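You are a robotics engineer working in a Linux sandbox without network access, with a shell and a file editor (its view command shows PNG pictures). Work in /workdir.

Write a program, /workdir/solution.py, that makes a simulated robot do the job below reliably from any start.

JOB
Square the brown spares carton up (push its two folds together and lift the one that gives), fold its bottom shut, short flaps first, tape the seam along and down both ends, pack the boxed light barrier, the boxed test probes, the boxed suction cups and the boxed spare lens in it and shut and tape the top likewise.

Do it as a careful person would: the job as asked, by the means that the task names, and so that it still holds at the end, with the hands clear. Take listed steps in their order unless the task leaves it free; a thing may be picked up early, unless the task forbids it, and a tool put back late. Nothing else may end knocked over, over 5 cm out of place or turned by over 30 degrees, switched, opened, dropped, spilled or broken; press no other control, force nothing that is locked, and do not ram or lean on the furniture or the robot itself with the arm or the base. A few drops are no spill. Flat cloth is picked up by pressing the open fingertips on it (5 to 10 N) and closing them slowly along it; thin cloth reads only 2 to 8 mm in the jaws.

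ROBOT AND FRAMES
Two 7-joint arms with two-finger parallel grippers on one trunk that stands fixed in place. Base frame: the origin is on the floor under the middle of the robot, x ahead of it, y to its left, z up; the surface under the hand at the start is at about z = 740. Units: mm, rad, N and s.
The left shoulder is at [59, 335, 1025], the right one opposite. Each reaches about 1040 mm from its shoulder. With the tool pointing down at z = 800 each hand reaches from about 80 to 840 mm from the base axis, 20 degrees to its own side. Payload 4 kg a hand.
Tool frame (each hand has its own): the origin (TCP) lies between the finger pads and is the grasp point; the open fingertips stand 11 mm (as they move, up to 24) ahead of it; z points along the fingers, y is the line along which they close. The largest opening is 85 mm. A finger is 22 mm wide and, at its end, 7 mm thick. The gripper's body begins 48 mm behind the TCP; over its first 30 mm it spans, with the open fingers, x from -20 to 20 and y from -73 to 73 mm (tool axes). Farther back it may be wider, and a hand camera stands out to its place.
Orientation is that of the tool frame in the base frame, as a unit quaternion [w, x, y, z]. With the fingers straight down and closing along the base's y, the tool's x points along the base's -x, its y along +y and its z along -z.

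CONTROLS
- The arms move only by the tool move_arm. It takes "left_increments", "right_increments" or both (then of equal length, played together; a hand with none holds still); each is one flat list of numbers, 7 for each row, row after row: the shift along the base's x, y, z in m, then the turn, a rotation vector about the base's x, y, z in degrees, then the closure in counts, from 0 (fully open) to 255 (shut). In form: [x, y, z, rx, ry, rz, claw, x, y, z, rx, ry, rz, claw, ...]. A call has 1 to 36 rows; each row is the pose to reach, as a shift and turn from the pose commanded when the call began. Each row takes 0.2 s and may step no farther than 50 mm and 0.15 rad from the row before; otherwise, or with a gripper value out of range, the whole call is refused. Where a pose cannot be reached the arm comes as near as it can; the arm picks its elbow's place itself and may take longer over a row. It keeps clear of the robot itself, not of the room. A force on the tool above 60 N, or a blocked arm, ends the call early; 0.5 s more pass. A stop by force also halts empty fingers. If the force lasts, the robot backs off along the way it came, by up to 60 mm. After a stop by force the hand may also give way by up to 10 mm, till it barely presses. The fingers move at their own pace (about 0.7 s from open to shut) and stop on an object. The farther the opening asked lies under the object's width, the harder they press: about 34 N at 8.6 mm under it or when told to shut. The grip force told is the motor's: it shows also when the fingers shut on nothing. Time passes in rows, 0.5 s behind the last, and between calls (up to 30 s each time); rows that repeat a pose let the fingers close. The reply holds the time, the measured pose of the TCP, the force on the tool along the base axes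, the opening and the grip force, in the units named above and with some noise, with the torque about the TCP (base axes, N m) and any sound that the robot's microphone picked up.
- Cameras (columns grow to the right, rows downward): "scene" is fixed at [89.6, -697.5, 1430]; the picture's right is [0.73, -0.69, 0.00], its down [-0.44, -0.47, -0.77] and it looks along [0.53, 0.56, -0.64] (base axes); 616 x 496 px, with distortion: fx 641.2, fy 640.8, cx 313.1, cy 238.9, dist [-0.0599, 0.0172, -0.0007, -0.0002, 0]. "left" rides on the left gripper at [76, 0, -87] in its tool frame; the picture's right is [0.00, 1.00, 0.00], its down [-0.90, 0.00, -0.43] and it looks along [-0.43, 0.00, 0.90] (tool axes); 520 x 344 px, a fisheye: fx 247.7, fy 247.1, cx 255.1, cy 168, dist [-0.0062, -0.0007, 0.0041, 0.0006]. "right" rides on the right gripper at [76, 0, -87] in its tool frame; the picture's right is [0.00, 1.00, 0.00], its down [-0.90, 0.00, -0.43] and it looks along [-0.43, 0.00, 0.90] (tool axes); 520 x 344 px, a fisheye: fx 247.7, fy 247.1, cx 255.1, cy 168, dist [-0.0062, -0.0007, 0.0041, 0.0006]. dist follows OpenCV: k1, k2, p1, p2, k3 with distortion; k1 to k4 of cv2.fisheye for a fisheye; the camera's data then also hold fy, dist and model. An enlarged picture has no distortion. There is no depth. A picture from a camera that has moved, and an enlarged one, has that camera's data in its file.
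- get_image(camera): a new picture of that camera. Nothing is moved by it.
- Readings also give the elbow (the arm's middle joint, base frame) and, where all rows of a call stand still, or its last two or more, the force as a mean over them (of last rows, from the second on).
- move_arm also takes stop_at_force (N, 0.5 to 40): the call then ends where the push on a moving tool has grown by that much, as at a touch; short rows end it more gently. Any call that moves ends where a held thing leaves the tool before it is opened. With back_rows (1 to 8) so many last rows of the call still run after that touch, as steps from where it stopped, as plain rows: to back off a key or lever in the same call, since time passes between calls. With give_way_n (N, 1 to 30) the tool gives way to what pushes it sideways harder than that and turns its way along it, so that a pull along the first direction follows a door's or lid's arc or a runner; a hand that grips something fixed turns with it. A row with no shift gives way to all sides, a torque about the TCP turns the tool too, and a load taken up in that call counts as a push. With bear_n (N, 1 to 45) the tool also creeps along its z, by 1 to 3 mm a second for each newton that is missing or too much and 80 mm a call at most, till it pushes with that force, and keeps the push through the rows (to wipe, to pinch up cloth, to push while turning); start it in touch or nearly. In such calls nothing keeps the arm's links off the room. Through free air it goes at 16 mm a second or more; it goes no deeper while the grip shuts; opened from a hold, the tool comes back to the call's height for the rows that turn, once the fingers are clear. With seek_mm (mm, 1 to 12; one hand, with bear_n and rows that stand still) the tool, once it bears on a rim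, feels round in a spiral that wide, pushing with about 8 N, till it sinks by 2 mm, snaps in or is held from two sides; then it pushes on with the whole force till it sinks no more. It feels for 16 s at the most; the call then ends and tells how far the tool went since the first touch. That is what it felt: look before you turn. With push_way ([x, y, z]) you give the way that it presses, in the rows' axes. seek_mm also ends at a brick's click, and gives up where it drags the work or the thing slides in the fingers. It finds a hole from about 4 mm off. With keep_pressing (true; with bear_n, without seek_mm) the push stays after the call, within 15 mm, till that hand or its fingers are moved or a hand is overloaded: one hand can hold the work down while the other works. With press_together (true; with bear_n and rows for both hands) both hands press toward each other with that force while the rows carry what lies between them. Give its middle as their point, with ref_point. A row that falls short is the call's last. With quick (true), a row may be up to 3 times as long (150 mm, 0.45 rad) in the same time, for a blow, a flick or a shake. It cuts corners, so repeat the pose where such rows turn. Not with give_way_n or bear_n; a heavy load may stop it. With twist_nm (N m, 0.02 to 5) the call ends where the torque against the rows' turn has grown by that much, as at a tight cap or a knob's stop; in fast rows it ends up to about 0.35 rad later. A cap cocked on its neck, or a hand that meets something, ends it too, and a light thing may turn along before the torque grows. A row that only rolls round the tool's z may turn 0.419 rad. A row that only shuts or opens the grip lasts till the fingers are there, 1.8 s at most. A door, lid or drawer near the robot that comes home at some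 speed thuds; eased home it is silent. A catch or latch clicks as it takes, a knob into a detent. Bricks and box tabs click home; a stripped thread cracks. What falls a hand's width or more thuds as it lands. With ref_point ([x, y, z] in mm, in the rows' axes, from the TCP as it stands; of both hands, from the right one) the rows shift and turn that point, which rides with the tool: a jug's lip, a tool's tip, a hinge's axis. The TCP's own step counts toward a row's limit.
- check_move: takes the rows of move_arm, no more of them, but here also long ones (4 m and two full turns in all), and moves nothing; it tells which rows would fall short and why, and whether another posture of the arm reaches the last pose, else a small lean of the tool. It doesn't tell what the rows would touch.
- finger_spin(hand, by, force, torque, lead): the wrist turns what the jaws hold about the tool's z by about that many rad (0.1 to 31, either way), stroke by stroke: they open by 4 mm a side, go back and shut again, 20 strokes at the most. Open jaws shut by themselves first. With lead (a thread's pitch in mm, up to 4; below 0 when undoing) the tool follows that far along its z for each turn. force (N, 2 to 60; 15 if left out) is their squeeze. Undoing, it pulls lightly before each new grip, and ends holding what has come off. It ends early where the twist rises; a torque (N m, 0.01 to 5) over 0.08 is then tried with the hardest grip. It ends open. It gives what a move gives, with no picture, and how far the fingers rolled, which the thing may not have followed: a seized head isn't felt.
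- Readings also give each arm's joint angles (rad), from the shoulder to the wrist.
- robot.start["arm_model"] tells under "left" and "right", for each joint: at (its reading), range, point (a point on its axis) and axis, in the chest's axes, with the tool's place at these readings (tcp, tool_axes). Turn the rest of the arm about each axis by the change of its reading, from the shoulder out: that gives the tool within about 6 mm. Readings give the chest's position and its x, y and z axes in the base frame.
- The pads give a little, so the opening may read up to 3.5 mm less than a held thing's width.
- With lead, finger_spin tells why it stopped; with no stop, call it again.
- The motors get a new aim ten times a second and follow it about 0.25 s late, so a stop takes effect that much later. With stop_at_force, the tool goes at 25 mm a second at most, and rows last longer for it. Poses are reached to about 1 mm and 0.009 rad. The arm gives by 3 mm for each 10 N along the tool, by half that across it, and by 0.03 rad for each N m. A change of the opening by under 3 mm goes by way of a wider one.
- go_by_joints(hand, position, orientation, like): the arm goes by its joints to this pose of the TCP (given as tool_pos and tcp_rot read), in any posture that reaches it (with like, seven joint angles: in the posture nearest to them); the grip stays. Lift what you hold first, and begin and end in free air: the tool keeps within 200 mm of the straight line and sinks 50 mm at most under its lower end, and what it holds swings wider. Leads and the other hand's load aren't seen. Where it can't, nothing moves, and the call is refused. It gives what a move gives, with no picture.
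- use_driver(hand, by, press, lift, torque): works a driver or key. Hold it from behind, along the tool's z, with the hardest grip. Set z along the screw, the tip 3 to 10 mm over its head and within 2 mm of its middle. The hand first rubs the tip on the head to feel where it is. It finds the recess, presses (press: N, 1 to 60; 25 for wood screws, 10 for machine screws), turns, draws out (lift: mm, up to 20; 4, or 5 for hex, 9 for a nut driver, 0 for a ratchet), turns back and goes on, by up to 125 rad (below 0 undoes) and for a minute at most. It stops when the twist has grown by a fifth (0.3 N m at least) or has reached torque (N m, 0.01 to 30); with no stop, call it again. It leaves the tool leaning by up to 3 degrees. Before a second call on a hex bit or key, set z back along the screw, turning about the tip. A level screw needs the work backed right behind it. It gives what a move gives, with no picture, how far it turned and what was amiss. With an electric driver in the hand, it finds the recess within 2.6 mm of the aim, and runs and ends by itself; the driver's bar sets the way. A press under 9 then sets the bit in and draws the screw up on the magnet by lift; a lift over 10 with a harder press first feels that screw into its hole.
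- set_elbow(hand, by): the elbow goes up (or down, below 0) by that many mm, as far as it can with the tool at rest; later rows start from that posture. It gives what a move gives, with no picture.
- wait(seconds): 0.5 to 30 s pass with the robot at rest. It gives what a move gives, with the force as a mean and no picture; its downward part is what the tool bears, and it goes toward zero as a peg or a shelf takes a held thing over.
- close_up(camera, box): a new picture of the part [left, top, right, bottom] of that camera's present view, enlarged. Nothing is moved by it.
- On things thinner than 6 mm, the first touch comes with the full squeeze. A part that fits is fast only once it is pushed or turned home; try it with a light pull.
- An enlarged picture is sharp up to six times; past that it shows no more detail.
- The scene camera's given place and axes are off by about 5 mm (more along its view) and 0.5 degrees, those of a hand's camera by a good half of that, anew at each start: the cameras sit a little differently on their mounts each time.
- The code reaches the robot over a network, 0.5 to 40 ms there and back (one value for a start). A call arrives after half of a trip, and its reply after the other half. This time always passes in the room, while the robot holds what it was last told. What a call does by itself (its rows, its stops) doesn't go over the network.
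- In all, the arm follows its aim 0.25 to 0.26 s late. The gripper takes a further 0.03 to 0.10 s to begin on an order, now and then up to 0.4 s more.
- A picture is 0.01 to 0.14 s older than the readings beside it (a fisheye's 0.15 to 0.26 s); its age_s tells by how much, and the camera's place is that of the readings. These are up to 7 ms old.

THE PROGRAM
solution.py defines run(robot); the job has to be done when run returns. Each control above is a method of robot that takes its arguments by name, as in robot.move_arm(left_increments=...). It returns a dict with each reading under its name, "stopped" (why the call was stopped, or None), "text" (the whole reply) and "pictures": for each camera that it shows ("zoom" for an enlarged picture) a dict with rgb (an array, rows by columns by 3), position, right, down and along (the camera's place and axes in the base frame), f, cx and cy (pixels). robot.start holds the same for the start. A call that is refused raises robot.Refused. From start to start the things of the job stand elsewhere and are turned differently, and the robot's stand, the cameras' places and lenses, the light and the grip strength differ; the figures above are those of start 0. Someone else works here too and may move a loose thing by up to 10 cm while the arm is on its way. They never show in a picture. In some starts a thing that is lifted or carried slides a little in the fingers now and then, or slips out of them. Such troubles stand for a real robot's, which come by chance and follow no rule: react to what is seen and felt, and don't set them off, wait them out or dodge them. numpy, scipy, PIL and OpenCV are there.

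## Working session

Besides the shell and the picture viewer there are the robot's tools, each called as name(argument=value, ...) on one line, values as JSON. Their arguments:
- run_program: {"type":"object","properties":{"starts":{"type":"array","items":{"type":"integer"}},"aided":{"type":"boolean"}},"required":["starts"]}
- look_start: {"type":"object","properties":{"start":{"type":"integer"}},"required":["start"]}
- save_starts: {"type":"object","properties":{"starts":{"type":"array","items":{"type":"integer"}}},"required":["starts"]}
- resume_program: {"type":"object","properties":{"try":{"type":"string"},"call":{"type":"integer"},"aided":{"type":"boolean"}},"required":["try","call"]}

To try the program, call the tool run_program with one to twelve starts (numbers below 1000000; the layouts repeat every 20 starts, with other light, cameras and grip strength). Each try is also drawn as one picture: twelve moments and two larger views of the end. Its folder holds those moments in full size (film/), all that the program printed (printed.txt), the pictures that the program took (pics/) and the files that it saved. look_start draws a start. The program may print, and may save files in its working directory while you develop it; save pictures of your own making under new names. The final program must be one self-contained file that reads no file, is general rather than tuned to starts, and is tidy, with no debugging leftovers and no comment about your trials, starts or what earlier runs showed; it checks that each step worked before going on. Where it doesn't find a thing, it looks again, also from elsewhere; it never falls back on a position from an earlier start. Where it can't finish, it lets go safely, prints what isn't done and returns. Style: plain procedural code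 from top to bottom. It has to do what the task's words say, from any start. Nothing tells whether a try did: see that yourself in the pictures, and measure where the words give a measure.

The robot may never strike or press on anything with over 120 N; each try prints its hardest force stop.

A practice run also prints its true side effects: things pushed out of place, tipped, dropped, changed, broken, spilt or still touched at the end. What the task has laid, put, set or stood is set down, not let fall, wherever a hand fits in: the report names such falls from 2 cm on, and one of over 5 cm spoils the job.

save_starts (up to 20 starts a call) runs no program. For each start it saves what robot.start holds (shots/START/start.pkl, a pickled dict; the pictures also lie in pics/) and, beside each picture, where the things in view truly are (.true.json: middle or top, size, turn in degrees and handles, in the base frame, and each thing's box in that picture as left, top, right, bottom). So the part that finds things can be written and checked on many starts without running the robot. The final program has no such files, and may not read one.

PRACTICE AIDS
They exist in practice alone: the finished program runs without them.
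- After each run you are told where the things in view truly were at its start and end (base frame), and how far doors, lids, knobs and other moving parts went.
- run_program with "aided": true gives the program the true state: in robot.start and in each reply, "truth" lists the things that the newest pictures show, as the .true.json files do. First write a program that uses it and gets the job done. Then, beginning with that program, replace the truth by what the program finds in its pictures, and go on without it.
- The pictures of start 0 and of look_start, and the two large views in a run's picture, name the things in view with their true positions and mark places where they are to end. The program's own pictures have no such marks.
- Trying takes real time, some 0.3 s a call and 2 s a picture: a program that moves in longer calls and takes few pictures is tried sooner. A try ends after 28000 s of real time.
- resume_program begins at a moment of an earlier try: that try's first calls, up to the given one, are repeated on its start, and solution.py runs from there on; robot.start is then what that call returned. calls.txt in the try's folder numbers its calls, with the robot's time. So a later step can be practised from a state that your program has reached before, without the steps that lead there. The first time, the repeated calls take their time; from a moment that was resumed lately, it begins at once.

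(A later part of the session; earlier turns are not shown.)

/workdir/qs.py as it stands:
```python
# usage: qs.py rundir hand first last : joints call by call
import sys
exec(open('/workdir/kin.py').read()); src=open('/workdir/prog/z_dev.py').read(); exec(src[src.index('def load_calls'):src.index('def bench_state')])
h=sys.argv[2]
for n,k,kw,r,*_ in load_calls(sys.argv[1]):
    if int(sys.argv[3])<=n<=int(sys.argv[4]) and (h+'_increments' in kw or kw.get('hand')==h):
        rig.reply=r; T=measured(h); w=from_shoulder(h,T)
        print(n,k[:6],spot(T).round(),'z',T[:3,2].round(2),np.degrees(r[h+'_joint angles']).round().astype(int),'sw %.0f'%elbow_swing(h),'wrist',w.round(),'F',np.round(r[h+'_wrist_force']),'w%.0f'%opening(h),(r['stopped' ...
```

run_program(starts=[100,102,103,104,105,106,107,110,111,112], aided=true)

```text
start 100: the program ran to its end; ended at 1148 s after 510 calls; force stops 0; side effects: none; picture: runs/061_start100/film.png
truly, at the start (base frame, mm): brown spares carton middle [565.0, -147.0, 742.0], turned -108.0 degrees; boxed light barrier middle [499.0, 59.0, 756.0], turned -104.0 degrees; brown spares carton inside top [523.0, -133.0, 813.0], turned -108.0 degrees; boxed test probes middle [384.0, -52.0, 753.0], turned -72.0 degrees; boxed suction cups middle [584.0, 58.0, 757.0], turned 76.0 degrees; boxed spare lens middle [705.0, 103.0, 760.0], turned -151.0 degrees; brown spares carton back bottom flap middle [439.0, -253.0, 751.0], turned to 0.0 degrees (shut 90.0, open 0.0); brown spares carton back wall middle [521.0, -280.0, 751.0], turned to 178.0 degrees (shut 90.0, open 0.0); cream tape roll middle [430.0, 310.0, 764.0], turned -90.0 degrees; brown spares carton back top flap middle [603.0, -307.0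, 751.0], turned to 0.0 degrees (shut 90.0, open 0.0); brown spares carton front bottom flap middle [483.0, -120.0, 742.0], turned to 0.0 degrees (shut 90.0, open 0.0); brown spares carton left bottom flap middle [496.0, -93.0, 748.0], turned to 0.0 degrees (shut 90.0, open 0.0); brown spares carton left wall middle [574.0, -118.0, 748.0], turned to 2.0 degrees (shut 90.0, open 0.0); cream tape roll middle [700.0, 300.0, 764.0], turned -90.0 degrees; brown spares carton front top flap middle [647.0, -174.0, 742.0], turned to 0.0 degrees (shut 90.0, open 0.0); brown spares carton left top flap middle [653.0, -144.0, 748.0], turned to 0.0 degrees (shut 90.0, open 0.0)
truly, at the end (base frame, mm): brown spares carton middle [532.0, -182.0, 792.0], turned -84.0 degrees; cream tape roll middle [430.0, 310.0, 764.0], turned -90.0 degrees; red tape gun middle [543.0, -519.0, 769.0], turned 10.0 degrees; brown spares carton right top flap middle [466.0, -257.0, 839.0], turned to 89.7 degrees (shut 90.0, open 0.0); brown spares carton right wall middle [471.0, -293.0, 792.0], turned to 88.3 degrees (shut 90.0, open 0.0); brown tape roll middle [460.0, -710.0, 764.0], turned -90.0 degrees; brown spares carton back top flap middle [425.0, -197.0, 843.0], turned to 89.7 degrees (shut 90.0, open 0.0); brown spares carton front top flap middle [497.0, -186.0, 843.0], turned to 90.0 degrees (shut 90.0, open 0.0); cream tape roll middle [700.0, 300.0, 764.0], turned -90.0 degrees
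truly, parts that move: brown spares carton back bottom flap turns from 90 (shut) to 0 (open) degrees: 0 at the start, 0 to 90.4 on the way, 90 at the end; brown spares carton back wall turns from 90 (shut) to 0 (open) degrees: 178 at the start, 84.7 to 178 on the way, 91.7 at the end; brown spares carton back top flap turns from 90 (shut) to 0 (open) degrees: 0 at the start, -1.3 to 90.3 on the way, 89.7 at the end; brown spares carton front bottom flap turns from 90 (shut) to 0 (open) degrees: 0 at the start, 0 to 90.3 on the way, 90 at the end; brown spares carton left bottom flap turns from 90 (shut) to 0 (open) degrees: 0 at the start, 0 to 95 on the way, 89.7 at the end; brown spares carton left wall turns from 90 (shut) to 0 (open) degrees: 2 at the start, 2 to 95.4 on the way, 88.3 at the end; brown spares carton front top flap turns from 90 (shut) to 0 (open) degrees: 0 at the start, -2.3 to 90.3 on the way, 90 at the end; brown spares carton left top flap turns from 90 (shut) to 0 (open) degrees: 0 at the start, 0 to 91.7 on the way, 89.7 at the end
The carton is packed, shut and taped.

start 102: the program ran to its end; ended at 915 s after 397 calls; force stops 0; side effects: none; picture: runs/061_start102/film.png
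truly, at the start (base frame, mm): brown spares carton middle [528.0, -181.0, 742.0], turned -89.0 degrees; boxed light barrier middle [484.0, -2.0, 756.0], turned 161.0 degrees; brown spares carton inside top [483.0, -181.0, 813.0], turned -89.0 degrees; boxed test probes middle [361.0, 150.0, 753.0], turned 37.0 degrees; boxed suction cups middle [706.0, 23.0, 757.0], turned -24.0 degrees; boxed spare lens middle [502.0, 187.0, 760.0], turned -48.0 degrees; brown spares carton back wall middle [530.0, -321.0, 751.0], turned to 178.0 degrees (shut 90.0, open 0.0); brown spares carton back top flap middle [616.0, -319.0, 751.0], turned to 0.0 degrees (shut 90.0, open 0.0); brown spares carton back bottom flap middle [444.0, -322.0, 751.0], turned to 0.0 degrees (shut 90.0, open 0.0); brown spares carton front top flap middle [614.0, -179.0, 742.0], turned to 0.0 degrees (shut 90.0, open 0.0); brown spares carton left wall middle [527.0, -151.0, 748.0], turned to 2.0 degrees (shut 90.0, open 0.0); brown spares carton left top flap middle [610.0, -149.0, 748.0], turned to 0.0 degrees (shut 90.0, open 0.0); brown spares carton front bottom flap middle [441.0, -182.0, 742.0], turned to 0.0 degrees (shut 90.0, open 0.0); leaflet middle [805.0, -272.0, 873.0], turned -100.0 degrees; brown spares carton left bottom flap middle [445.0, -152.0, 748.0], turned to 0.0 degrees (shut 90.0, open 0.0); red tape gun middle [489.0, -516.0, 769.0], turned 10.0 degrees
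truly, at the end (base frame, mm): brown spares carton middle [529.0, -190.0, 792.0], turned -83.0 degrees; cream tape roll middle [380.0, 310.0, 764.0], turned -90.0 degrees; red tape gun middle [493.0, -519.0, 769.0], turned 9.0 degrees; brown spares carton right top flap middle [465.0, -267.0, 839.0], turned to 90.0 degrees (shut 90.0, open 0.0); brown spares carton right wall middle [471.0, -302.0, 792.0], turned to 88.4 degrees (shut 90.0, open 0.0); brown tape roll middle [410.0, -710.0, 764.0], turned -90.0 degrees; brown spares carton back top flap middle [422.0, -208.0, 843.0], turned to 90.1 degrees (shut 90.0, open 0.0); cream tape roll middle [650.0, 300.0, 764.0], turned -90.0 degrees; brown spares carton front top flap middle [494.0, -195.0, 843.0], turned to 90.3 degrees (shut 90.0, open 0.0)
truly, parts that move: brown spares carton back wall turns from 90 (shut) to 0 (open) degrees: 178 at the start, 82.3 to 178 on the way, 91.6 at the end; brown spares carton back top flap turns from 90 (shut) to 0 (open) degrees: 0 at the start, -0.3 to 90.3 on the way, 90.1 at the end; brown spares carton back bottom flap turns from 90 (shut) to 0 (open) degrees: 0 at the start, 0 to 90.4 on the way, 90 at the end; brown spares carton front top flap turns from 90 (shut) to 0 (open) degrees: 0 at the start, -5.8 to 90.3 on the way, 90.3 at the end; brown spares carton left wall turns from 90 (shut) to 0 (open) degrees: 2 at the start, 2 to 97.7 on the way, 88.4 at the end; brown spares carton left top flap turns from 90 (shut) to 0 (open) degrees: 0 at the start, 0 to 90.6 on the way, 90 at the end; brown spares carton front bottom flap turns from 90 (shut) to 0 (open) degrees: 0 at the start, 0 to 90.3 on the way, 90 at the end; brown spares carton left bottom flap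 turns from 90 (shut) to 0 (open) degrees: 0 at the start, 0 to 95 on the way, 89.7 at the end
Stopped: 419.0999999999999 is not a number from -400 to 400. Not done: tape the top.

start 103: the program ran to its end; ended at 1000 s after 447 calls; force stops 0; side effects: none; picture: runs/061_start103/film.png
truly, at the start (base frame, mm): brown spares carton middle [333.0, -188.0, 742.0], turned -93.0 degrees; boxed light barrier middle [231.0, 115.0, 756.0], turned 86.0 degrees; brown spares carton inside top [288.0, -186.0, 813.0], turned -93.0 degrees; boxed test probes middle [565.0, 77.0, 753.0], turned -170.0 degrees; boxed suction cups middle [378.0, -33.0, 757.0], turned 0.0 degrees; boxed spare lens middle [364.0, 122.0, 760.0], turned -65.0 degrees; brown spares carton back top flap middle [412.0, -332.0, 751.0], turned to 0.0 degrees (shut 90.0, open 0.0); brown spares carton right top flap middle [406.0, -362.0, 744.0], turned to -0.0 degrees (shut 90.0, open 0.0); brown spares carton back wall middle [326.0, -328.0, 751.0], turned to 178.0 degrees (shut 90.0, open 0.0); brown spares carton left top flap middle [417.0, -162.0, 748.0], turned to 0.0 degrees (shut 90.0, open 0.0); brown spares carton right wall middle [324.0, -358.0, 744.0], turned to 2.0 degrees (shut 90.0, open 0.0); cream tape roll middle [550.0, 300.0, 764.0], turned -90.0 degrees; red tape gun middle [389.0, -516.0, 769.0], turned 10.0 degrees; brown spares carton left wall middle [334.0, -158.0, 748.0], turned to 2.0 degrees (shut 90.0, open 0.0); brown spares carton front top flap middle [419.0, -193.0, 742.0], turned to 0.0 degrees (shut 90.0, open 0.0); brown spares carton back bottom flap middle [239.0, -323.0, 751.0], turned to 0.0 degrees (shut 90.0, open 0.0)
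truly, at the end (base frame, mm): brown spares carton middle [535.0, -186.0, 792.0], turned -79.0 degrees; red tape gun middle [392.0, -517.0, 769.0], turned 15.0 degrees; cream tape roll middle [550.0, 300.0, 764.0], turned -90.0 degrees; brown spares carton right top flap middle [476.0, -267.0, 839.0], turned to 90.0 degrees (shut 90.0, open 0.0); cream tape roll middle [280.0, 310.0, 764.0], turned -90.0 degrees; brown spares carton right wall middle [484.0, -302.0, 792.0], turned to 88.5 degrees (shut 90.0, open 0.0); brown spares carton back top flap middle [429.0, -210.0, 843.0], turned to 90.0 degrees (shut 90.0, open 0.0); brown tape roll middle [530.0, -710.0, 764.0], turned -90.0 degrees; brown tape roll middle [310.0, -710.0, 764.0], turned -90.0 degrees; brown spares carton front top flap middle [500.0, -193.0, 843.0], turned to 90.3 degrees (shut 90.0, open 0.0); brown spares carton back wall middle [394.0, -217.0, 792.0], turned to 91.5 degrees (shut 90.0, open 0.0)
truly, parts that move: brown spares carton back top flap turns from 90 (shut) to 0 (open) degrees: 0 at the start, 0 to 90.3 on the way, 90 at the end; brown spares carton right top flap turns from 90 (shut) to 0 (open) degrees: -0 at the start, -0 to 92.7 on the way, 90 at the end; brown spares carton back wall turns from 90 (shut) to 0 (open) degrees: 178 at the start, 83.3 to 178 on the way, 91.5 at the end; brown spares carton left top flap turns from 90 (shut) to 0 (open) degrees: 0 at the start, 0 to 92.3 on the way, 90 at the end; brown spares carton right wall turns from 90 (shut) to 0 (open) degrees: 2 at the start, 2 to 96.7 on the way, 88.5 at the end; brown spares carton left wall turns from 90 (shut) to 0 (open) degrees: 2 at the start, 2 to 96.7 on the way, 88.5 at the end; brown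 spares carton front top flap turns from 90 (shut) to 0 (open) degrees: 0 at the start, -5.3 to 90.4 on the way, 90.3 at the end; brown spares carton back bottom flap turns from 90 (shut) to 0 (open) degrees: 0 at the start, -0.3 to 90.4 on the way, 90 at the end
The carton is packed, shut and taped.

start 104: the program ran to its end; ended at 972 s after 427 calls; force stops 0; side effects: none; picture: runs/061_start104/film.png
truly, at the start (base frame, mm): brown spares carton middle [453.0, -171.0, 742.0], turned -79.0 degrees; boxed light barrier middle [315.0, 10.0, 756.0], turned -53.0 degrees; brown spares carton inside top [409.0, -180.0, 813.0], turned -79.0 degrees; boxed test probes middle [457.0, 158.0, 753.0], turned 103.0 degrees; boxed suction cups middle [507.0, 38.0, 757.0], turned -11.0 degrees; boxed spare lens middle [637.0, 83.0, 760.0], turned -53.0 degrees; brown spares carton back top flap middle [564.0, -292.0, 751.0], turned to 0.0 degrees (shut 90.0, open 0.0); leaflet middle [764.0, -337.0, 873.0], turned -87.0 degrees; brown spares carton back wall middle [479.0, -308.0, 751.0], turned to 178.0 degrees (shut 90.0, open 0.0); red tape gun middle [439.0, -566.0, 769.0], turned 10.0 degrees; cream tape roll middle [600.0, 250.0, 764.0], turned -90.0 degrees; brown spares carton back bottom flap middle [394.0, -325.0, 751.0], turned to 0.0 degrees (shut 90.0, open 0.0); cream tape roll middle [330.0, 260.0, 764.0], turned -90.0 degrees; brown spares carton front top flap middle [537.0, -155.0, 742.0], turned to 0.0 degrees (shut 90.0, open 0.0); brown spares carton left top flap middle [528.0, -126.0, 748.0], turned to 0.0 degrees (shut 90.0, open 0.0); brown spares carton left wall middle [447.0, -141.0, 748.0], turned to 2.0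 degrees (shut 90.0, open 0.0)
truly, at the end (base frame, mm): brown spares carton middle [535.0, -178.0, 792.0], turned -81.0 degrees; red tape gun middle [443.0, -565.0, 769.0], turned 10.0 degrees; cream tape roll middle [330.0, 260.0, 764.0], turned -90.0 degrees; brown spares carton right top flap middle [474.0, -256.0, 839.0], turned to 90.0 degrees (shut 90.0, open 0.0); cream tape roll middle [600.0, 250.0, 764.0], turned -90.0 degrees; brown spares carton right wall middle [480.0, -291.0, 792.0], turned to 88.5 degrees (shut 90.0, open 0.0); brown spares carton back top flap middle [429.0, -198.0, 843.0], turned to 90.0 degrees (shut 90.0, open 0.0); brown tape roll middle [360.0, -760.0, 764.0], turned -90.0 degrees; brown spares carton front top flap middle [500.0, -183.0, 843.0], turned to 90.3 degrees (shut 90.0, open 0.0)
truly, parts that move: brown spares carton back top flap turns from 90 (shut) to 0 (open) degrees: 0 at the start, 0 to 90.3 on the way, 90 at the end; brown spares carton back wall turns from 90 (shut) to 0 (open) degrees: 178 at the start, 82.2 to 178 on the way, 91.5 at the end; brown spares carton back bottom flap turns from 90 (shut) to 0 (open) degrees: 0 at the start, 0 to 90.4 on the way, 90 at the end; brown spares carton front top flap turns from 90 (shut) to 0 (open) degrees: 0 at the start, -4.2 to 90.3 on the way, 90.3 at the end; brown spares carton left top flap turns from 90 (shut) to 0 (open) degrees: 0 at the start, 0 to 90.5 on the way, 90 at the end; brown spares carton left wall turns from 90 (shut) to 0 (open) degrees: 2 at the start, 2 to 97.8 on the way, 88.5 at the end; brown spares carton front bottom flap turns from 90 (shut) to 0 (open) degrees: 0 at the start, 0 to 90.3 on the way, 90 at the end; brown spares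 carton left bottom flap turns from 90 (shut) to 0 (open) degrees: 0 at the start, 0 to 93.5 on the way, 89.7 at the end
The carton is packed, shut and taped.

start 105: the program ran to its end; ended at 976 s after 429 calls; force stops 0; side effects: none; picture: runs/061_start105/film.png
truly, at the start (base frame, mm): brown spares carton middle [331.0, -165.0, 742.0], turned -80.0 degrees; boxed light barrier middle [262.0, 131.0, 756.0], turned 5.0 degrees; brown spares carton inside top [288.0, -173.0, 813.0], turned -80.0 degrees; boxed test probes middle [517.0, -2.0, 753.0], turned 56.0 degrees; boxed suction cups middle [409.0, 70.0, 757.0], turned -93.0 degrees; boxed spare lens middle [448.0, 184.0, 760.0], turned 51.0 degrees; brown spares carton back top flap middle [441.0, -287.0, 751.0], turned to 0.0 degrees (shut 90.0, open 0.0); brown spares carton back wall middle [356.0, -302.0, 751.0], turned to 178.0 degrees (shut 90.0, open 0.0); brown spares carton front top flap middle [416.0, -149.0, 742.0], turned to 0.0 degrees (shut 90.0, open 0.0); brown spares carton left top flap middle [407.0, -120.0, 748.0], turned to 0.0 degrees (shut 90.0, open 0.0); brown spares carton back bottom flap middle [271.0, -318.0, 751.0], turned to 0.0 degrees (shut 90.0, open 0.0); brown spares carton left wall middle [326.0, -135.0, 748.0], turned to 2.0 degrees (shut 90.0, open 0.0); red tape gun middle [389.0, -516.0, 769.0], turned 10.0 degrees; leaflet middle [747.0, -223.0, 873.0], turned -90.0 degrees; cream tape roll middle [550.0, 300.0, 764.0], turned -90.0 degrees; brown spares carton front bottom flap middle [246.0, -180.0, 742.0], turned to 0.0 degrees (shut 90.0, open 0.0)
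truly, at the end (base frame, mm): brown spares carton middle [538.0, -187.0, 792.0], turned -80.0 degrees; red tape gun middle [403.0, -521.0, 769.0], turned 14.0 degrees; cream tape roll middle [550.0, 300.0, 764.0], turned -90.0 degrees; brown spares carton right top flap middle [478.0, -266.0, 839.0], turned to 90.0 degrees (shut 90.0, open 0.0); cream tape roll middle [280.0, 310.0, 764.0], turned -90.0 degrees; brown spares carton right wall middle [485.0, -301.0, 792.0], turned to 88.6 degrees (shut 90.0, open 0.0); brown tape roll middle [530.0, -710.0, 764.0], turned -90.0 degrees; brown spares carton back top flap middle [432.0, -209.0, 843.0], turned to 90.1 degrees (shut 90.0, open 0.0); brown tape roll middle [310.0, -710.0, 764.0], turned -90.0 degrees; brown spares carton front top flap middle [503.0, -193.0, 843.0], turned to 90.3 degrees (shut 90.0, open 0.0); brown spares carton back wall middle [397.0, -215.0, 792.0], turned to 91.4 degrees (shut 90.0, open 0.0)
truly, parts that move: brown spares carton back top flap turns from 90 (shut) to 0 (open) degrees: 0 at the start, -0.1 to 90.3 on the way, 90.1 at the end; brown spares carton back wall turns from 90 (shut) to 0 (open) degrees: 178 at the start, 82.3 to 178 on the way, 91.4 at the end; brown spares carton front top flap turns from 90 (shut) to 0 (open) degrees: 0 at the start, -5.5 to 90.3 on the way, 90.3 at the end; brown spares carton left top flap turns from 90 (shut) to 0 (open) degrees: 0 at the start, 0 to 91.2 on the way, 90 at the end; brown spares carton back bottom flap turns from 90 (shut) to 0 (open) degrees: 0 at the start, -0.6 to 90.4 on the way, 90 at the end; brown spares carton left wall turns from 90 (shut) to 0 (open) degrees: 2 at the start, 2 to 97.7 on the way, 88.6 at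 the end; brown spares carton front bottom flap turns from 90 (shut) to 0 (open) degrees: 0 at the start, 0 to 90.3 on the way, 90 at the end; brown spares carton left bottom flap turns from 90 (shut) to 0 (open) degrees: 0 at the start, 0 to 93.8 on the way, 89.7 at the end
The carton is packed, shut and taped.

start 106: the program ran to its end; ended at 1071 s after 463 calls; force stops 0; side effects: none; picture: runs/061_start106/film.png
truly, at the start (base frame, mm): brown spares carton middle [381.0, -187.0, 742.0], turned 0.0 degrees; boxed light barrier middle [230.0, 56.0, 756.0], turned 88.0 degrees; brown spares carton inside top [381.0, -232.0, 813.0], turned 0.0 degrees; boxed test probes middle [436.0, 71.0, 753.0], turned -71.0 degrees; boxed suction cups middle [357.0, 75.0, 757.0], turned 101.0 degrees; boxed spare lens middle [561.0, 163.0, 760.0], turned 80.0 degrees; red tape gun middle [389.0, -516.0, 769.0], turned 10.0 degrees; brown spares carton left top flap middle [351.0, -105.0, 748.0], turned to 0.0 degrees (shut 90.0, open 0.0); brown spares carton front top flap middle [381.0, -101.0, 742.0], turned to 0.0 degrees (shut 90.0, open 0.0); brown spares carton back bottom flap middle [521.0, -273.0, 751.0], turned to 0.0 degrees (shut 90.0, open 0.0); brown spares carton right bottom flap middle [551.0, -269.0, 744.0], turned to -0.0 degrees (shut 90.0, open 0.0); brown spares carton back top flap middle [521.0, -100.0, 751.0], turned to 0.0 degrees (shut 90.0, open 0.0); brown spares carton front bottom flap middle [381.0, -274.0, 742.0], turned to 0.0 degrees (shut 90.0, open 0.0); brown spares carton left bottom flap middle [351.0, -270.0, 748.0], turned to 0.0 degrees (shut 90.0, open 0.0); brown spares carton left wall middle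 [351.0, -188.0, 748.0], turned to 2.0 degrees (shut 90.0, open 0.0); brown spares carton back wall middle [521.0, -187.0, 751.0], turned to 178.0 degrees (shut 90.0, open 0.0)
truly, at the end (base frame, mm): brown spares carton middle [538.0, -191.0, 792.0], turned -78.0 degrees; red tape gun middle [390.0, -518.0, 769.0], turned 15.0 degrees; cream tape roll middle [550.0, 300.0, 764.0], turned -90.0 degrees; brown spares carton right top flap middle [481.0, -272.0, 839.0], turned to 90.0 degrees (shut 90.0, open 0.0); cream tape roll middle [280.0, 310.0, 764.0], turned -90.0 degrees; brown spares carton right wall middle [489.0, -307.0, 792.0], turned to 88.5 degrees (shut 90.0, open 0.0); brown spares carton back top flap middle [433.0, -217.0, 843.0], turned to 90.1 degrees (shut 90.0, open 0.0); brown tape roll middle [530.0, -710.0, 764.0], turned -90.0 degrees; brown tape roll middle [310.0, -710.0, 764.0], turned -90.0 degrees; brown spares carton front top flap middle [503.0, -198.0, 843.0], turned to 90.3 degrees (shut 90.0, open 0.0); brown spares carton back wall middle [398.0, -224.0, 792.0], turned to 91.5 degrees (shut 90.0, open 0.0)
truly, parts that move: brown spares carton left top flap turns from 90 (shut) to 0 (open) degrees: 0 at the start, 0 to 91.1 on the way, 90 at the end; brown spares carton front top flap turns from 90 (shut) to 0 (open) degrees: 0 at the start, -5.6 to 90.4 on the way, 90.3 at the end; brown spares carton back bottom flap turns from 90 (shut) to 0 (open) degrees: 0 at the start, -0.2 to 90.4 on the way, 90 at the end; brown spares carton right bottom flap turns from 90 (shut) to 0 (open) degrees: -0 at the start, -0.1 to 93.6 on the way, 89.7 at the end; brown spares carton back top flap turns from 90 (shut) to 0 (open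) degrees: 0 at the start, 0 to 90.3 on the way, 90.1 at the end; brown spares carton front bottom flap turns from 90 (shut) to 0 (open) degrees: 0 at the start, 0 to 90.3 on the way, 90 at the end; brown spares carton left bottom flap turns from 90 (shut) to 0 (open) degrees: 0 at the start, 0 to 95.6 on the way, 89.7 at the end; brown spares carton left wall turns from 90 (shut) to 0 (open) degrees: 2 at the start, 2 to 96.4 on the way, 88.5 at the end
Stopped: 410.29999999999995 is not a number from -400 to 400. Not done: tape the top.

start 107: the program ran to its end; ended at 967 s after 418 calls; force stops 0; side effects: none; picture: runs/061_start107/film.png
truly, at the start (base frame, mm): brown spares carton middle [464.0, -217.0, 742.0], turned -93.0 degrees; boxed light barrier middle [362.0, 82.0, 756.0], turned 137.0 degrees; brown spares carton inside top [419.0, -214.0, 813.0], turned -93.0 degrees; boxed test probes middle [607.0, 125.0, 753.0], turned -92.0 degrees; boxed suction cups middle [587.0, 4.0, 757.0], turned -137.0 degrees; boxed spare lens middle [487.0, -33.0, 760.0], turned -15.0 degrees; brown spares carton back top flap middle [541.0, -362.0, 751.0], turned to 0.0 degrees (shut 90.0, open 0.0); brown spares carton back wall middle [455.0, -357.0, 751.0], turned to 178.0 degrees (shut 90.0, open 0.0); red tape gun middle [489.0, -566.0, 769.0], turned 10.0 degrees; brown spares carton back bottom flap middle [369.0, -351.0, 751.0], turned to 0.0 degrees (shut 90.0, open 0.0); brown spares carton front top flap middle [550.0, -222.0, 742.0], turned to 0.0 degrees (shut 90.0, open 0.0); brown spares carton left top flap middle [548.0, -192.0, 748.0], turned to 0.0 degrees (shut 90.0, open 0.0); leaflet middle [801.0, -277.0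, 873.0], turned -92.0 degrees; brown spares carton left wall middle [466.0, -187.0, 748.0], turned to 2.0 degrees (shut 90.0, open 0.0); brown spares carton front bottom flap middle [378.0, -212.0, 742.0], turned to 0.0 degrees (shut 90.0, open 0.0); brown spares carton left bottom flap middle [383.0, -182.0, 748.0], turned to 0.0 degrees (shut 90.0, open 0.0)
truly, at the end (base frame, mm): brown spares carton middle [530.0, -174.0, 792.0], turned -82.0 degrees; cream tape roll middle [380.0, 260.0, 764.0], turned -90.0 degrees; red tape gun middle [490.0, -566.0, 769.0], turned 10.0 degrees; brown spares carton right top flap middle [469.0, -252.0, 839.0], turned to 90.0 degrees (shut 90.0, open 0.0); brown spares carton right wall middle [475.0, -287.0, 792.0], turned to 88.6 degrees (shut 90.0, open 0.0); cream tape roll middle [650.0, 250.0, 764.0], turned -90.0 degrees; brown spares carton back top flap middle [424.0, -193.0, 843.0], turned to 90.1 degrees (shut 90.0, open 0.0); brown tape roll middle [410.0, -760.0, 764.0], turned -90.0 degrees; brown spares carton front top flap middle [495.0, -179.0, 843.0], turned to 90.3 degrees (shut 90.0, open 0.0)
truly, parts that move: brown spares carton back top flap turns from 90 (shut) to 0 (open) degrees: 0 at the start, 0 to 90.3 on the way, 90.1 at the end; brown spares carton back wall turns from 90 (shut) to 0 (open) degrees: 178 at the start, 82.8 to 178 on the way, 91.4 at the end; brown spares carton back bottom flap turns from 90 (shut) to 0 (open) degrees: 0 at the start, 0 to 90.4 on the way, 90 at the end; brown spares carton front top flap turns from 90 (shut) to 0 (open) degrees: 0 at the start, -6.6 to 90.3 on the way, 90.3 at the end; brown spares carton left top flap turns from 90 (shut) to 0 (open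) degrees: 0 at the start, 0 to 91.9 on the way, 90 at the end; brown spares carton left wall turns from 90 (shut) to 0 (open) degrees: 2 at the start, 2 to 97.2 on the way, 88.6 at the end; brown spares carton front bottom flap turns from 90 (shut) to 0 (open) degrees: 0 at the start, 0 to 90.3 on the way, 90 at the end; brown spares carton left bottom flap turns from 90 (shut) to 0 (open) degrees: 0 at the start, 0 to 95.8 on the way, 89.7 at the end
Stopped: stopped in row 2 (right hand): the arm was blocked (arm near the robot's body); the commanded pose is now the measured one. Not done: tape the top.

start 110: the program ran to its end; ended at 411 s after 185 calls; force stops 0; side effects: sp gun is still touched; picture: runs/061_start110/film.png
truly, at the start (base frame, mm): brown spares carton middle [451.0, -160.0, 742.0], turned -80.0 degrees; boxed light barrier middle [329.0, 42.0, 756.0], turned 95.0 degrees; brown spares carton inside top [407.0, -167.0, 813.0], turned -80.0 degrees; boxed test probes middle [417.0, 24.0, 753.0], turned -47.0 degrees; boxed suction cups middle [576.0, 144.0, 757.0], turned -11.0 degrees; boxed spare lens middle [389.0, 201.0, 760.0], turned -89.0 degrees; brown spares carton back wall middle [474.0, -298.0, 751.0], turned to 178.0 degrees (shut 90.0, open 0.0); brown spares carton back top flap middle [560.0, -283.0, 751.0], turned to 0.0 degrees (shut 90.0, open 0.0); brown spares carton right wall middle [480.0, -328.0, 744.0], turned to 2.0 degrees (shut 90.0, open 0.0); brown spares carton back bottom flap middle [389.0, -312.0, 751.0], turned to 0.0 degrees (shut 90.0, open 0.0); brown spares carton right top flap middle [561.0, -314.0, 744.0], turned to -0.0 degrees (shut 90.0, open 0.0); brown spares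 carton right bottom flap middle [398.0, -341.0, 744.0], turned to -0.0 degrees (shut 90.0, open 0.0); brown spares carton left wall middle [446.0, -130.0, 748.0], turned to 2.0 degrees (shut 90.0, open 0.0); brown spares carton front top flap middle [536.0, -145.0, 742.0], turned to 0.0 degrees (shut 90.0, open 0.0); brown spares carton left top flap middle [527.0, -116.0, 748.0], turned to 0.0 degrees (shut 90.0, open 0.0); brown spares carton front bottom flap middle [366.0, -174.0, 742.0], turned to 0.0 degrees (shut 90.0, open 0.0)
truly, at the end (base frame, mm): brown spares carton middle [398.0, -192.0, 861.0], turned -73.0 degrees; boxed light barrier middle [316.0, 84.0, 756.0], turned 95.0 degrees; brown spares carton inside top [466.0, -171.0, 906.0], turned -73.0 degrees; boxed suction cups middle [576.0, 144.0, 757.0], turned -11.0 degrees; boxed spare lens middle [389.0, 201.0, 760.0], turned -89.0 degrees; red tape gun middle [433.0, -295.0, 1091.0], turned -48.0 degrees; brown spares carton front bottom flap middle [432.0, -181.0, 912.0], turned to 90.3 degrees (shut 90.0, open 0.0); brown spares carton right bottom flap middle [487.0, -236.0, 908.0], turned to 90.0 degrees (shut 90.0, open 0.0); brown spares carton back bottom flap middle [502.0, -165.0, 912.0], turned to 90.3 degrees (shut 90.0, open 0.0); brown spares carton left bottom flap middle [447.0, -110.0, 908.0], turned to 90.0 degrees (shut 90.0, open 0.0); brown spares carton right wall middle [497.0, -270.0, 861.0], turned to 88.1 degrees (shut 90.0, open 0.0); brown spares carton back wall middle [536.0, -154.0, 861.0], turned to 91.9 degrees (shut 90.0, open 0.0); brown spares carton left wall middle [438.0, -75.0, 861.0], turned to 88.1 degrees (shut 90.0, open 0.0); brown spares carton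 front top flap middle [397.0, -192.0, 775.0], turned to -0.9 degrees (shut 90.0, open 0.0); brown spares carton right top flap middle [496.0, -271.0, 779.0], turned to -0.0 degrees (shut 90.0, open 0.0); brown spares carton back top flap middle [535.0, -155.0, 775.0], turned to 2.0 degrees (shut 90.0, open 0.0)
truly, parts that move: brown spares carton back wall turns from 90 (shut) to 0 (open) degrees: 178 at the start, 83 to 178 on the way, 91.9 at the end; brown spares carton back top flap turns from 90 (shut) to 0 (open) degrees: 0 at the start, -0.2 to 5.2 on the way, 2 at the end; brown spares carton right wall turns from 90 (shut) to 0 (open) degrees: 2 at the start, 2 to 97 on the way, 88.1 at the end; brown spares carton back bottom flap turns from 90 (shut) to 0 (open) degrees: 0 at the start, 0 to 90.3 on the way, 90.3 at the end; brown spares carton right top flap turns from 90 (shut) to 0 (open) degrees: -0 at the start, -0 to -0 on the way, -0 at the end; brown spares carton right bottom flap turns from 90 (shut) to 0 (open) degrees: -0 at the start, -0 to 93.9 on the way, 90 at the end; brown spares carton left wall turns from 90 (shut) to 0 (open) degrees: 2 at the start, 2 to 97 on the way, 88.1 at the end; brown spares carton front top flap turns from 90 (shut) to 0 (open) degrees: 0 at the start, -5.1 to 1.4 on the way, -0.9 at the end
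Stopped: 412.29999999999995 is not a number from -400 to 400. Not done: tape the bottom, turn the carton over, pack the boxes, fold the top shut, tape the top.

start 111: the program ran to its end; ended at 960 s after 415 calls; force stops 0; side effects: none; picture: runs/061_start111/film.png
truly, at the start (base frame, mm): brown spares carton middle [405.0, -185.0, 742.0], turned -85.0 degrees; boxed light barrier middle [326.0, 70.0, 756.0], turned 147.0 degrees; brown spares carton inside top [360.0, -189.0, 813.0], turned -85.0 degrees; boxed test probes middle [382.0, 175.0, 753.0], turned 25.0 degrees; boxed suction cups middle [590.0, -34.0, 757.0], turned -96.0 degrees; boxed spare lens middle [450.0, 69.0, 760.0], turned 174.0 degrees; brown spares carton back top flap middle [503.0, -317.0, 751.0], turned to 0.0 degrees (shut 90.0, open 0.0); brown spares carton back wall middle [417.0, -325.0, 751.0], turned to 178.0 degrees (shut 90.0, open 0.0); red tape gun middle [439.0, -516.0, 769.0], turned 10.0 degrees; brown spares carton back bottom flap middle [332.0, -333.0, 751.0], turned to 0.0 degrees (shut 90.0, open 0.0); brown spares carton front top flap middle [491.0, -177.0, 742.0], turned to 0.0 degrees (shut 90.0, open 0.0); leaflet middle [780.0, -249.0, 873.0], turned -90.0 degrees; brown spares carton left top flap middle [484.0, -148.0, 748.0], turned to 0.0 degrees (shut 90.0, open 0.0); brown spares carton left wall middle [402.0, -155.0, 748.0], turned to 2.0 degrees (shut 90.0, open 0.0); cream tape roll middle [600.0, 300.0, 764.0], turned -90.0 degrees; brown spares carton front bottom flap middle [319.0, -193.0, 742.0], turned to 0.0 degrees (shut 90.0, open 0.0)
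truly, at the end (base frame, mm): brown spares carton middle [530.0, -183.0, 792.0], turned -78.0 degrees; red tape gun middle [441.0, -520.0, 769.0], turned 10.0 degrees; cream tape roll middle [330.0, 310.0, 764.0], turned -90.0 degrees; brown spares carton right top flap middle [473.0, -264.0, 839.0], turned to 90.0 degrees (shut 90.0, open 0.0); cream tape roll middle [600.0, 300.0, 764.0], turned -90.0 degrees; brown spares carton right wall middle [481.0, -299.0, 792.0], turned to 88.5 degrees (shut 90.0, open 0.0); brown tape roll middle [360.0, -710.0, 764.0], turned -90.0 degrees; brown spares carton back top flap middle [425.0, -208.0, 843.0], turned to 90.1 degrees (shut 90.0, open 0.0); brown tape roll middle [580.0, -710.0, 764.0], turned -90.0 degrees; brown spares carton front top flap middle [495.0, -190.0, 843.0], turned to 90.3 degrees (shut 90.0, open 0.0); brown spares carton back wall middle [390.0, -215.0, 792.0], turned to 91.5 degrees (shut 90.0, open 0.0)
truly, parts that move: brown spares carton back top flap turns from 90 (shut) to 0 (open) degrees: 0 at the start, 0 to 90.3 on the way, 90.1 at the end; brown spares carton back wall turns from 90 (shut) to 0 (open) degrees: 178 at the start, 82.2 to 178 on the way, 91.5 at the end; brown spares carton back bottom flap turns from 90 (shut) to 0 (open) degrees: 0 at the start, 0 to 90.4 on the way, 90 at the end; brown spares carton front top flap turns from 90 (shut) to 0 (open) degrees: 0 at the start, -5 to 90.3 on the way, 90.3 at the end; brown spares carton left top flap turns from 90 (shut) to 0 (open) degrees: 0 at the start, 0 to 91.1 on the way, 90 at the end; brown spares carton left wall turns from 90 (shut) to 0 (open) degrees: 2 at the start, 2 to 97.8 on the way, 88.5 at the end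; brown spares carton front bottom flap turns from 90 (shut) to 0 (open) degrees: 0 at the start, 0 to 90.3 on the way, 90 at the end; brown spares carton right wall turns from 90 (shut) to 0 (open) degrees: 2 at the start, 2 to 89.3 on the way, 88.5 at the end
Stopped: 419.29999999999995 is not a number from -400 to 400. Not done: tape the top.

start 112: the program ran to its end; ended at 964 s after 430 calls; force stops 0; side effects: none; picture: runs/061_start112/film.png
truly, at the start (base frame, mm): brown spares carton middle [452.0, -220.0, 742.0], turned -79.0 degrees; boxed light barrier middle [402.0, -22.0, 756.0], turned -108.0 degrees; brown spares carton inside top [409.0, -229.0, 813.0], turned -79.0 degrees; boxed test probes middle [576.0, -28.0, 753.0], turned 3.0 degrees; boxed suction cups middle [603.0, 177.0, 757.0], turned -88.0 degrees; boxed spare lens middle [487.0, 55.0, 760.0], turned 10.0 degrees; brown spares carton back wall middle [478.0, -358.0, 751.0], turned to 178.0 degrees (shut 90.0, open 0.0); brown spares carton right wall middle [484.0, -388.0, 744.0], turned to 2.0 degrees (shut 90.0, open 0.0); brown spares carton back bottom flap middle [393.0, -374.0, 751.0], turned to 0.0 degrees (shut 90.0, open 0.0); brown spares carton back top flap middle [563.0, -342.0, 751.0], turned to 0.0 degrees (shut 90.0, open 0.0); brown spares carton right bottom flap middle [403.0, -403.0, 744.0], turned to -0.0 degrees (shut 90.0, open 0.0); red tape gun middle [539.0, -566.0, 769.0], turned 10.0 degrees; red scrap tray middle [630.0, 660.0, 755.0], turned -90.0 degrees; brown spares carton front bottom flap middle [368.0, -237.0, 742.0], turned to 0.0 degrees (shut 90.0, open 0.0); brown spares carton left wall middle [447.0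, -191.0, 748.0], turned to 2.0 degrees (shut 90.0, open 0.0); brown spares carton front top flap middle [537.0, -204.0, 742.0], turned to 0.0 degrees (shut 90.0, open 0.0)
truly, at the end (base frame, mm): brown spares carton middle [534.0, -194.0, 792.0], turned -80.0 degrees; cream tape roll middle [430.0, 260.0, 764.0], turned -90.0 degrees; brown spares carton right top flap middle [474.0, -274.0, 839.0], turned to 90.0 degrees (shut 90.0, open 0.0); red tape gun middle [538.0, -570.0, 769.0], turned 9.0 degrees; brown spares carton right wall middle [481.0, -309.0, 792.0], turned to 88.7 degrees (shut 90.0, open 0.0); brown spares carton back top flap middle [428.0, -216.0, 843.0], turned to 90.1 degrees (shut 90.0, open 0.0); brown spares carton front top flap middle [499.0, -201.0, 843.0], turned to 90.3 degrees (shut 90.0, open 0.0); brown tape roll middle [460.0, -760.0, 764.0], turned -90.0 degrees; brown spares carton back wall middle [393.0, -223.0, 792.0], turned to 91.3 degrees (shut 90.0, open 0.0); cream tape roll middle [700.0, 250.0, 764.0], turned -90.0 degrees
truly, parts that move: brown spares carton back wall turns from 90 (shut) to 0 (open) degrees: 178 at the start, 82.3 to 178 on the way, 91.3 at the end; brown spares carton right wall turns from 90 (shut) to 0 (open) degrees: 2 at the start, 2 to 97.7 on the way, 88.7 at the end; brown spares carton back bottom flap turns from 90 (shut) to 0 (open) degrees: 0 at the start, 0 to 90.4 on the way, 90 at the end; brown spares carton back top flap turns from 90 (shut) to 0 (open) degrees: 0 at the start, -0.5 to 90.3 on the way, 90.1 at the end; brown spares carton right bottom flap turns from 90 (shut) to 0 (open) degrees: -0 at the start, -0 to 93.5 on the way, 89.7 at the end; brown spares carton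 front bottom flap turns from 90 (shut) to 0 (open) degrees: 0 at the start, 0 to 90.3 on the way, 90 at the end; brown spares carton left wall turns from 90 (shut) to 0 (open) degrees: 2 at the start, 2 to 97.7 on the way, 88.7 at the end; brown spares carton front top flap turns from 90 (shut) to 0 (open) degrees: 0 at the start, -5.3 to 90.3 on the way, 90.3 at the end
Stopped: 415.29999999999995 is not a number from -400 to 400. Not done: tape the top.
```

```bash
cd /workdir; for s in 100 102 103 104 105 106 107 110 111 112; do echo "== $s"; grep -E "stop:|TROUBLE|SLIPPED|REFUSED|OFF LIKE|NOT TAPED|fallen|   tape (left|right)" runs/061_start$s/log.txt | grep -v "as much as was" | sed -E 's/ +/ /g; s/the commanded pose is now the measured one//' | cut -c1-130; done; python3 qs.py runs/061_start107 right 395 412 | cut -c1-130
```

```text
== 100
 q OFF LIKE right [-61. -1. -56. 1. -1. 4. 4.] [ 41 32 8 120 -118 41 -34] [ 52 1 105 121 -52 50 -86]
 stop: stopped in row 1 (left hand): the held thing left the tool;  F [0.2 0.2 1.8] [ 0.6 -0.3 -0.6]
 stop: stopped in row 1 (left hand): the held thing left the tool;  F [ 0.2 -0.3 0.1] [-0.9 0.1 0. ]
 q OFF LIKE right [90. -3. 92. 1. 2. 1. 1.] [-21 51 -63 59 -11 86 -95] [ 41 -2 92 98 -54 95 53]
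 tape right [45 49 47 45 45 43 42 40 39 43 44 9 0 -1 0 -1]
 tape left [51 49 48 47 48 46 45 44 43 47 45 8 0 0 0 0]
 q OFF LIKE right [-64. 0. -59. 1. -1. 4. 4.] [ 29 43 2 116 -109 48 -25] [ 49 1 101 121 -52 50 -86]
 stop: stopped in row 1 (left hand): the held thing left the tool;  F [-0.1 0.1 0.7] [-0.2 0.7 -0.5]
 stop: stopped in row 5 (right hand): the arm was blocked (arm near the robot's body);  F [-1.1 0.8 4.9] [ 0.3 -0.2 -2.6]
 TROUBLE stopped in row 5 (right hand): the arm was blocked (arm near the robot's body); 
 q OFF LIKE right [55. -3. 55. 2. 1. -0. 0.] [ 29 44 1 116 -112 48 -22] [ 95 -2 55 99 41 52 -44]
 q OFF LIKE right [-56. -0. -51. 1. -1. 4. 4.] [ 29 44 1 116 -112 48 -23] [ 57 1 109 121 -52 50 -87]
 q OFF LIKE right [89. -3. 90. 1. 2. 1. 0.] [ -9 63 -54 37 -8 102 -85] [ 34 -2 90 98 -56 91 50]
 tape right [31 36 34 33 30 29 28 27 28 27 27 28 28 29 31 34]
 tape left [50 45 44 43 44 44 44 44 43 44 44 44 42 40 38 37]
== 102
 q OFF LIKE right [-64. 0. -59. 1. -1. 4. 4.] [ 40 32 8 118 -115 41 -35] [ 43 1 102 121 -52 54 -81]
 stop: stopped in row 1 (left hand): the held thing left the tool;  F [-1.5 -0.3 2.1] [ 0.3 0.5 -0.2]
 q OFF LIKE right [92. -3. 93. 1. 2. 1. 0.] [-16 53 -59 49 -12 92 -94] [ 40 -2 93 98 -56 93 53]
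 tape right [49 49 48 46 46 49 51 8 0 -1 -1 0 0 0 -1 0]
 tape left [43 42 41 40 41 40 42 42 42 46 48 10 0 0 -1 0]
 q OFF LIKE right [-69. 0. -64. 1. -2. 4. 5.] [ 29 43 2 116 -109 48 -25] [ 37 1 96 121 -53 54 -82]
== 103
 q OFF LIKE right [-76. 0. -71. 1. -0. 3. 3.] [ 39 32 8 118 -113 42 -36] [ 12 1 89 120 -47 69 -67]
 REFUSED right [118. -32. 164. 86. -53. 78. 63.] it found no way there; nothing moved
 stop: stopped in row 13 (left hand): the held thing left the tool;  F [-0.7 1.3 2.3] [-0.5 0.1 -1.6]
 tape right [34 35 33 33 34 34 32 33 33 37 41 19 0 -1 0 0]
 tape left [44 44 45 44 44 44 44 46 47 53 24 0 0 0 -1 0]
 stop: stopped in row 13 (left hand): the held thing left the tool;  F [0.5 1.7 0.1] [-0.5 -1.1 1.3]
 q OFF LIKE right [-75. 0. -71. 1. -0. 3. 3.] [ 30 43 1 118 -114 46 -23] [ 13 1 89 121 -47 69 -67]
 REFUSED right [113. -32. 164. 101. -58. 68. 76.] it found no way there; nothing moved
 tape right [31 34 33 32 31 31 30 29 29 30 30 32 33 35 35 38]
 tape left [42 42 43 42 43 44 44 44 44 45 44 43 42 41 38 36]
== 104
 q OFF LIKE right [-74. 0. -70. 1. -0. 3. 3.] [ 44 32 11 119 -119 41 -35] [ 20 1 91 121 -50 63 -74]
 q OFF LIKE right [90. -3. 91. 1. 2. 1. 0.] [-19 50 -59 56 -13 88 -94] [ 41 -2 91 98 -54 94 52]
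 tape right [36 36 35 33 35 40 46 7 0 0 0 -1 0 0 0 0]
 tape left [45 44 43 43 44 44 44 45 48 52 17 0 -1 0 0 0]
 q OFF LIKE right [-74. 0. -69. 1. -1. 4. 3.] [ 27 43 -1 115 -109 45 -24] [ 20 1 91 121 -50 63 -74]
 stop: stopped in row 1 (left hand): the held thing left the tool;  F [ 0.3 0.8 -0.7] [-0.2 0.6 -3. ]
 q OFF LIKE right [92. -3. 93. 1. 2. 1. 0.] [-11 62 -55 41 -9 99 -86] [ 37 -1 93 98 -55 92 50]
 tape right [32 37 36 34 32 31 29 28 29 28 29 29 30 30 32 35]
 tape left [39 40 40 41 40 42 42 40 41 41 40 40 39 36 34 35]
== 105
 q OFF LIKE right [-73. 0. -68. 1. -0. 4. 3.] [ 40 33 10 117 -111 43 -38] [ 17 1 92 120 -48 69 -68]
 stop: stopped in row 1 (left hand): the held thing left the tool;  F [-0.3 0. 1.4] [-0.4 -1.5 -0.4]
 q OFF LIKE right [90. -3. 91. 1. 2. 1. 0.] [-14 54 -58 45 -12 96 -93] [ 39 -1 91 98 -56 92 52]
 tape right [35 36 37 36 35 34 33 32 35 41 34 4 0 0 0 0]
 tape left [39 39 39 40 40 41 42 42 43 45 51 22 0 0 0 0]
 q OFF LIKE right [-74. 0. -70. 1. -0. 3. 3.] [ 30 43 1 117 -114 46 -23] [ 15 1 91 120 -48 68 -68]
 q OFF LIKE right [93. -3. 94. 1. 2. 1. 0.] [-12 61 -55 43 -9 97 -86] [ 39 -2 94 98 -56 91 51]
 q OFF LIKE right [-21. 1. -20. -1. 0. -0. 1.] [-12 61 -55 43 -9 97 -86] [-36 1 -20 108 12 66 -69]
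 tape right [29 34 33 32 30 29 29 28 29 30 30 31 32 33 35 39]
 tape left [44 40 38 39 39 39 40 40 40 41 41 40 40 39 37 36]
== 106
 stop: stopped in row 9 (right hand): the held thing left the tool;  F [-0.5 0.5 6.7] [-0.7 0.1 0.3]
SLIPPED t382 #164 F [-0.5 0.5 6.7] [-0.7 0.1 0.3] w 55 0 {'thud': 1}
 q OFF LIKE right [-73. 0. -69. 1. 0. 3. 3.] [ 39 32 8 118 -114 42 -36] [ 15 1 91 120 -47 69 -67]
 q OFF LIKE right [93. -3. 94. 1. 2. 1. 1.] [-16 53 -60 49 -11 94 -94] [ 41 -2 94 98 -57 92 52]
 REFUSED right [-72. 4. -0. 124. -50. 61. -64.] it found no way there; nothing moved
 q OFF LIKE right [-26. 1. -24. -1. -0. -0. 2.] [-16 53 -59 49 -11 94 -94] [-41 0 -24 109 11 66 -68]
 tape right [37 36 35 34 35 42 35 3 -1 0 0 0 0 0 0 0]
 tape left [47 49 48 48 48 48 47 46 48 52 42 5 -1 0 -1 0]
 q OFF LIKE right [-73. 0. -69. 1. -0. 3. 3.] [ 29 43 1 117 -112 47 -23] [ 15 1 92 120 -47 69 -67]
== 107
 q OFF LIKE right [-73. 0. -69. 1. -1. 4. 3.] [ 39 33 8 118 -113 41 -36] [ 28 1 92 120 -51 58 -79]
 q OFF LIKE right [88. -2. 89. 1. 2. 1. 0.] [-16 53 -58 48 -13 94 -94] [ 37 -1 89 98 -54 94 52]
 tape right [46 45 42 40 37 37 36 36 37 42 46 8 0 0 1 0]
 tape left [39 38 38 37 38 38 39 40 44 49 14 -1 -1 0 0 0]
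 q OFF LIKE right [-74. 0. -69. 1. -1. 4. 4.] [ 29 43 1 116 -110 47 -24] [ 28 1 92 120 -51 58 -79]
 REFUSED right [112. -31. 163. 103. -58. 67. 76.] it found no way there; nothing moved
 stop: stopped in row 1 (right hand): the arm was blocked (arm near the robot's body);  F [ 0.9 0. -0.1] [-1.5 0.5 -4.4]
 TROUBLE stopped in row 1 (right hand): the arm was blocked (arm near the robot's body); 
 stop: stopped in row 2 (right hand): the arm was blocked (arm near the robot's body);  F [-0.1 0. -0.2] [-0.6 0.1 -4.3]
 stop: stopped in row 2 (right hand): the arm was blocked (arm near the robot's body);  F [0.7 0.1 0. ] [ 0. -0.2 -4.3]
 q OFF LIKE right [-31. 0. -31. -0. 1. 0. -0.] [ 8 8 1 84 0 88 -97] [ 47 1 -31 97 63 102 -43]
== 110
 q OFF LIKE right [-73. 0. -68. 1. -1. 4. 3.] [ 40 32 9 118 -113 43 -37] [ 25 1 92 120 -50 61 -76]
 REFUSED right [225. 1. 148. 97. 56. 83. -57.] it found no way there; nothing moved
 REFUSED right [ 77. 1. 0. 97. 56. 83. -57.] it found no way there; nothing moved
 REFUSED right [-62. 4. -0. 124. -53. 52. -73.] it found no way there; nothing moved
 REFUSED right [-130. 12. -77. 124. -41. 41. -87.] it found no way there; nothing moved
 REFUSED right [ 5. 12. 77. 124. -62. 64. -64.] it found no way there; nothing moved
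 stop: right hand out of reach, approached as far as the arm can: row 9 (row 9: the arm would meet the robot's body; short by 6.0 
 stop: right hand out of reach, approached as far as the arm can: row 1 (row 1: the arm would meet the robot's body; short by 7.0 
 stop: right hand out of reach, approached as far as the arm can: row 1 (row 1: the arm would meet the robot's body; short by 7.0 
== 111
 stop: stopped in row 13 (right hand): the held thing left the tool;  F [-0.1 0.9 0.3] [-0.5 -0.4 0.6]
 q OFF LIKE right [-73. 0. -69. 1. -1. 3. 3.] [ 42 32 11 120 -116 43 -35] [ 24 1 91 121 -51 60 -76]
 q OFF LIKE right [89. -2. 90. 1. 2. 1. 1.] [-18 52 -59 52 -13 91 -93] [ 38 -1 90 98 -57 93 53]
 tape right [41 42 41 41 40 43 49 4 0 0 -1 -1 0 0 0 0]
 tape left [48 46 44 45 45 46 48 47 48 51 53 18 0 0 -1 -1]
 q OFF LIKE right [-72. 0. -68. 1. -1. 4. 4.] [ 29 43 1 117 -111 47 -24] [ 25 1 93 121 -51 60 -76]
== 112
 q OFF LIKE right [-70. 0. -66. 1. -1. 4. 3.] [ 40 32 10 119 -112 44 -36] [ 38 1 95 120 -52 53 -83]
 stop: stopped in row 1 (left hand): the held thing left the tool;  F [-1. 0.1 -0.1] [-0.6 1.2 -2.3]
 q OFF LIKE right [88. -3. 89. 1. 2. 0. 0.] [-16 53 -59 50 -12 93 -93] [ 37 -2 89 98 -54 94 52]
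 tape right [44 45 42 40 38 37 37 35 35 40 44 6 0 -1 -1 0]
 tape left [45 42 42 41 41 40 39 39 39 41 46 30 1 -1 -1 0]
 q OFF LIKE right [-72. -0. -68. 1. -0. 3. 3.] [ 30 43 2 118 -112 47 -23] [ 35 1 92 120 -51 53 -84]
395 move_a [417.  63. 973.] z [ 0.8 -0.4 -0.4] [ -90  -48 -155   85   48   71  -63] sw -20 wrist [112. 530.  83.] F [-0.  5. -4.] 
396 move_a [417.  62. 974.] z [ 0.8 -0.4 -0.4] [ -90  -48 -154   86   48   71  -63] sw -19 wrist [112. 528.  84.] F [-1.  6. -4.] 
397 move_a [419.  58. 974.] z [ 0.8 -0.4 -0.4] [ -90  -48 -154   86   48   71  -63] sw -21 wrist [115. 528.  82.] F [-2.  0. -4.] 
399 move_a [419.  58. 973.] z [ 0.8 -0.4 -0.4] [ -90  -48 -154   85   48   71  -63] sw -21 wrist [115. 528.  81.] F [-1.  0. -4.] 
401 move_a [419.  58. 973.] z [ 0.8 -0.4 -0.4] [ -90  -48 -154   85   48   71  -63] sw -21 wrist [115. 529.  81.] F [ 0. -0. -4.] 
404 move_a [ 417.   58. 1150.] z [ 0.8 -0.4 -0.4] [ -88  -36 -149   72   47   85  -41] sw -22 wrist [113. 529. 258.] F [ 0. -0. -4
405 go_by_ [ 372. -159. 1271.] z [ 0.8 -0.4 -0.4] [ -70   -1 -143   96   62   97  -41] sw -5 wrist [ 68. 312. 378.] F [-0.  1. -4.
406 go_by_ [ 373. -158. 1270.] z [ 0.8 -0.4 -0.4] [ 47   1 -31  97  63 102 -43] sw 2 wrist [ 68. 312. 377.] F [ 0. -0. -4.] w22 
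407 go_by_ [ 441. -591. 1020.] z [ 0.7  0.1 -0.7] [-59  13   3 115 -58  52 -71] sw -0 wrist [ 168. -294.  216.] F [-0.  1. -4.] w2
408 move_a [ 440. -592.  808.] z [ 0.7  0.1 -0.7] [-63  42  -3 127 -97  40 -16] sw 3 wrist [ 167. -293.    4.] F [ 0.  0. -4.] w22
409 move_a [ 441. -593.  770.] z [ 0.7  0.1 -0.7] [ -63   49   -1  126 -104   43   -6] sw 3 wrist [ 164. -296.  -38.] F [-0. -1. -
410 move_a [ 441. -592.  770.] z [ 0.7  0.1 -0.7] [ -62   48   -1  127 -104   42   -6] sw 2 wrist [ 168. -294.  -34.] F [-0.  0. -
411 move_a [ 441. -595.  858.] z [ 0.7  0.1 -0.7] [-62  34  -1 126 -87  41 -30] sw 2 wrist [ 168. -296.   54.] F [ 0.  0. -0.] w53
412 move_a [ 439. -593. 1038.] z [ 0.7  0.1 -0.7] [-50  11  13 113 -57  56 -73] sw -3 wrist [ 166. -294.  235.] F [0. 1. 0.] w85 
```

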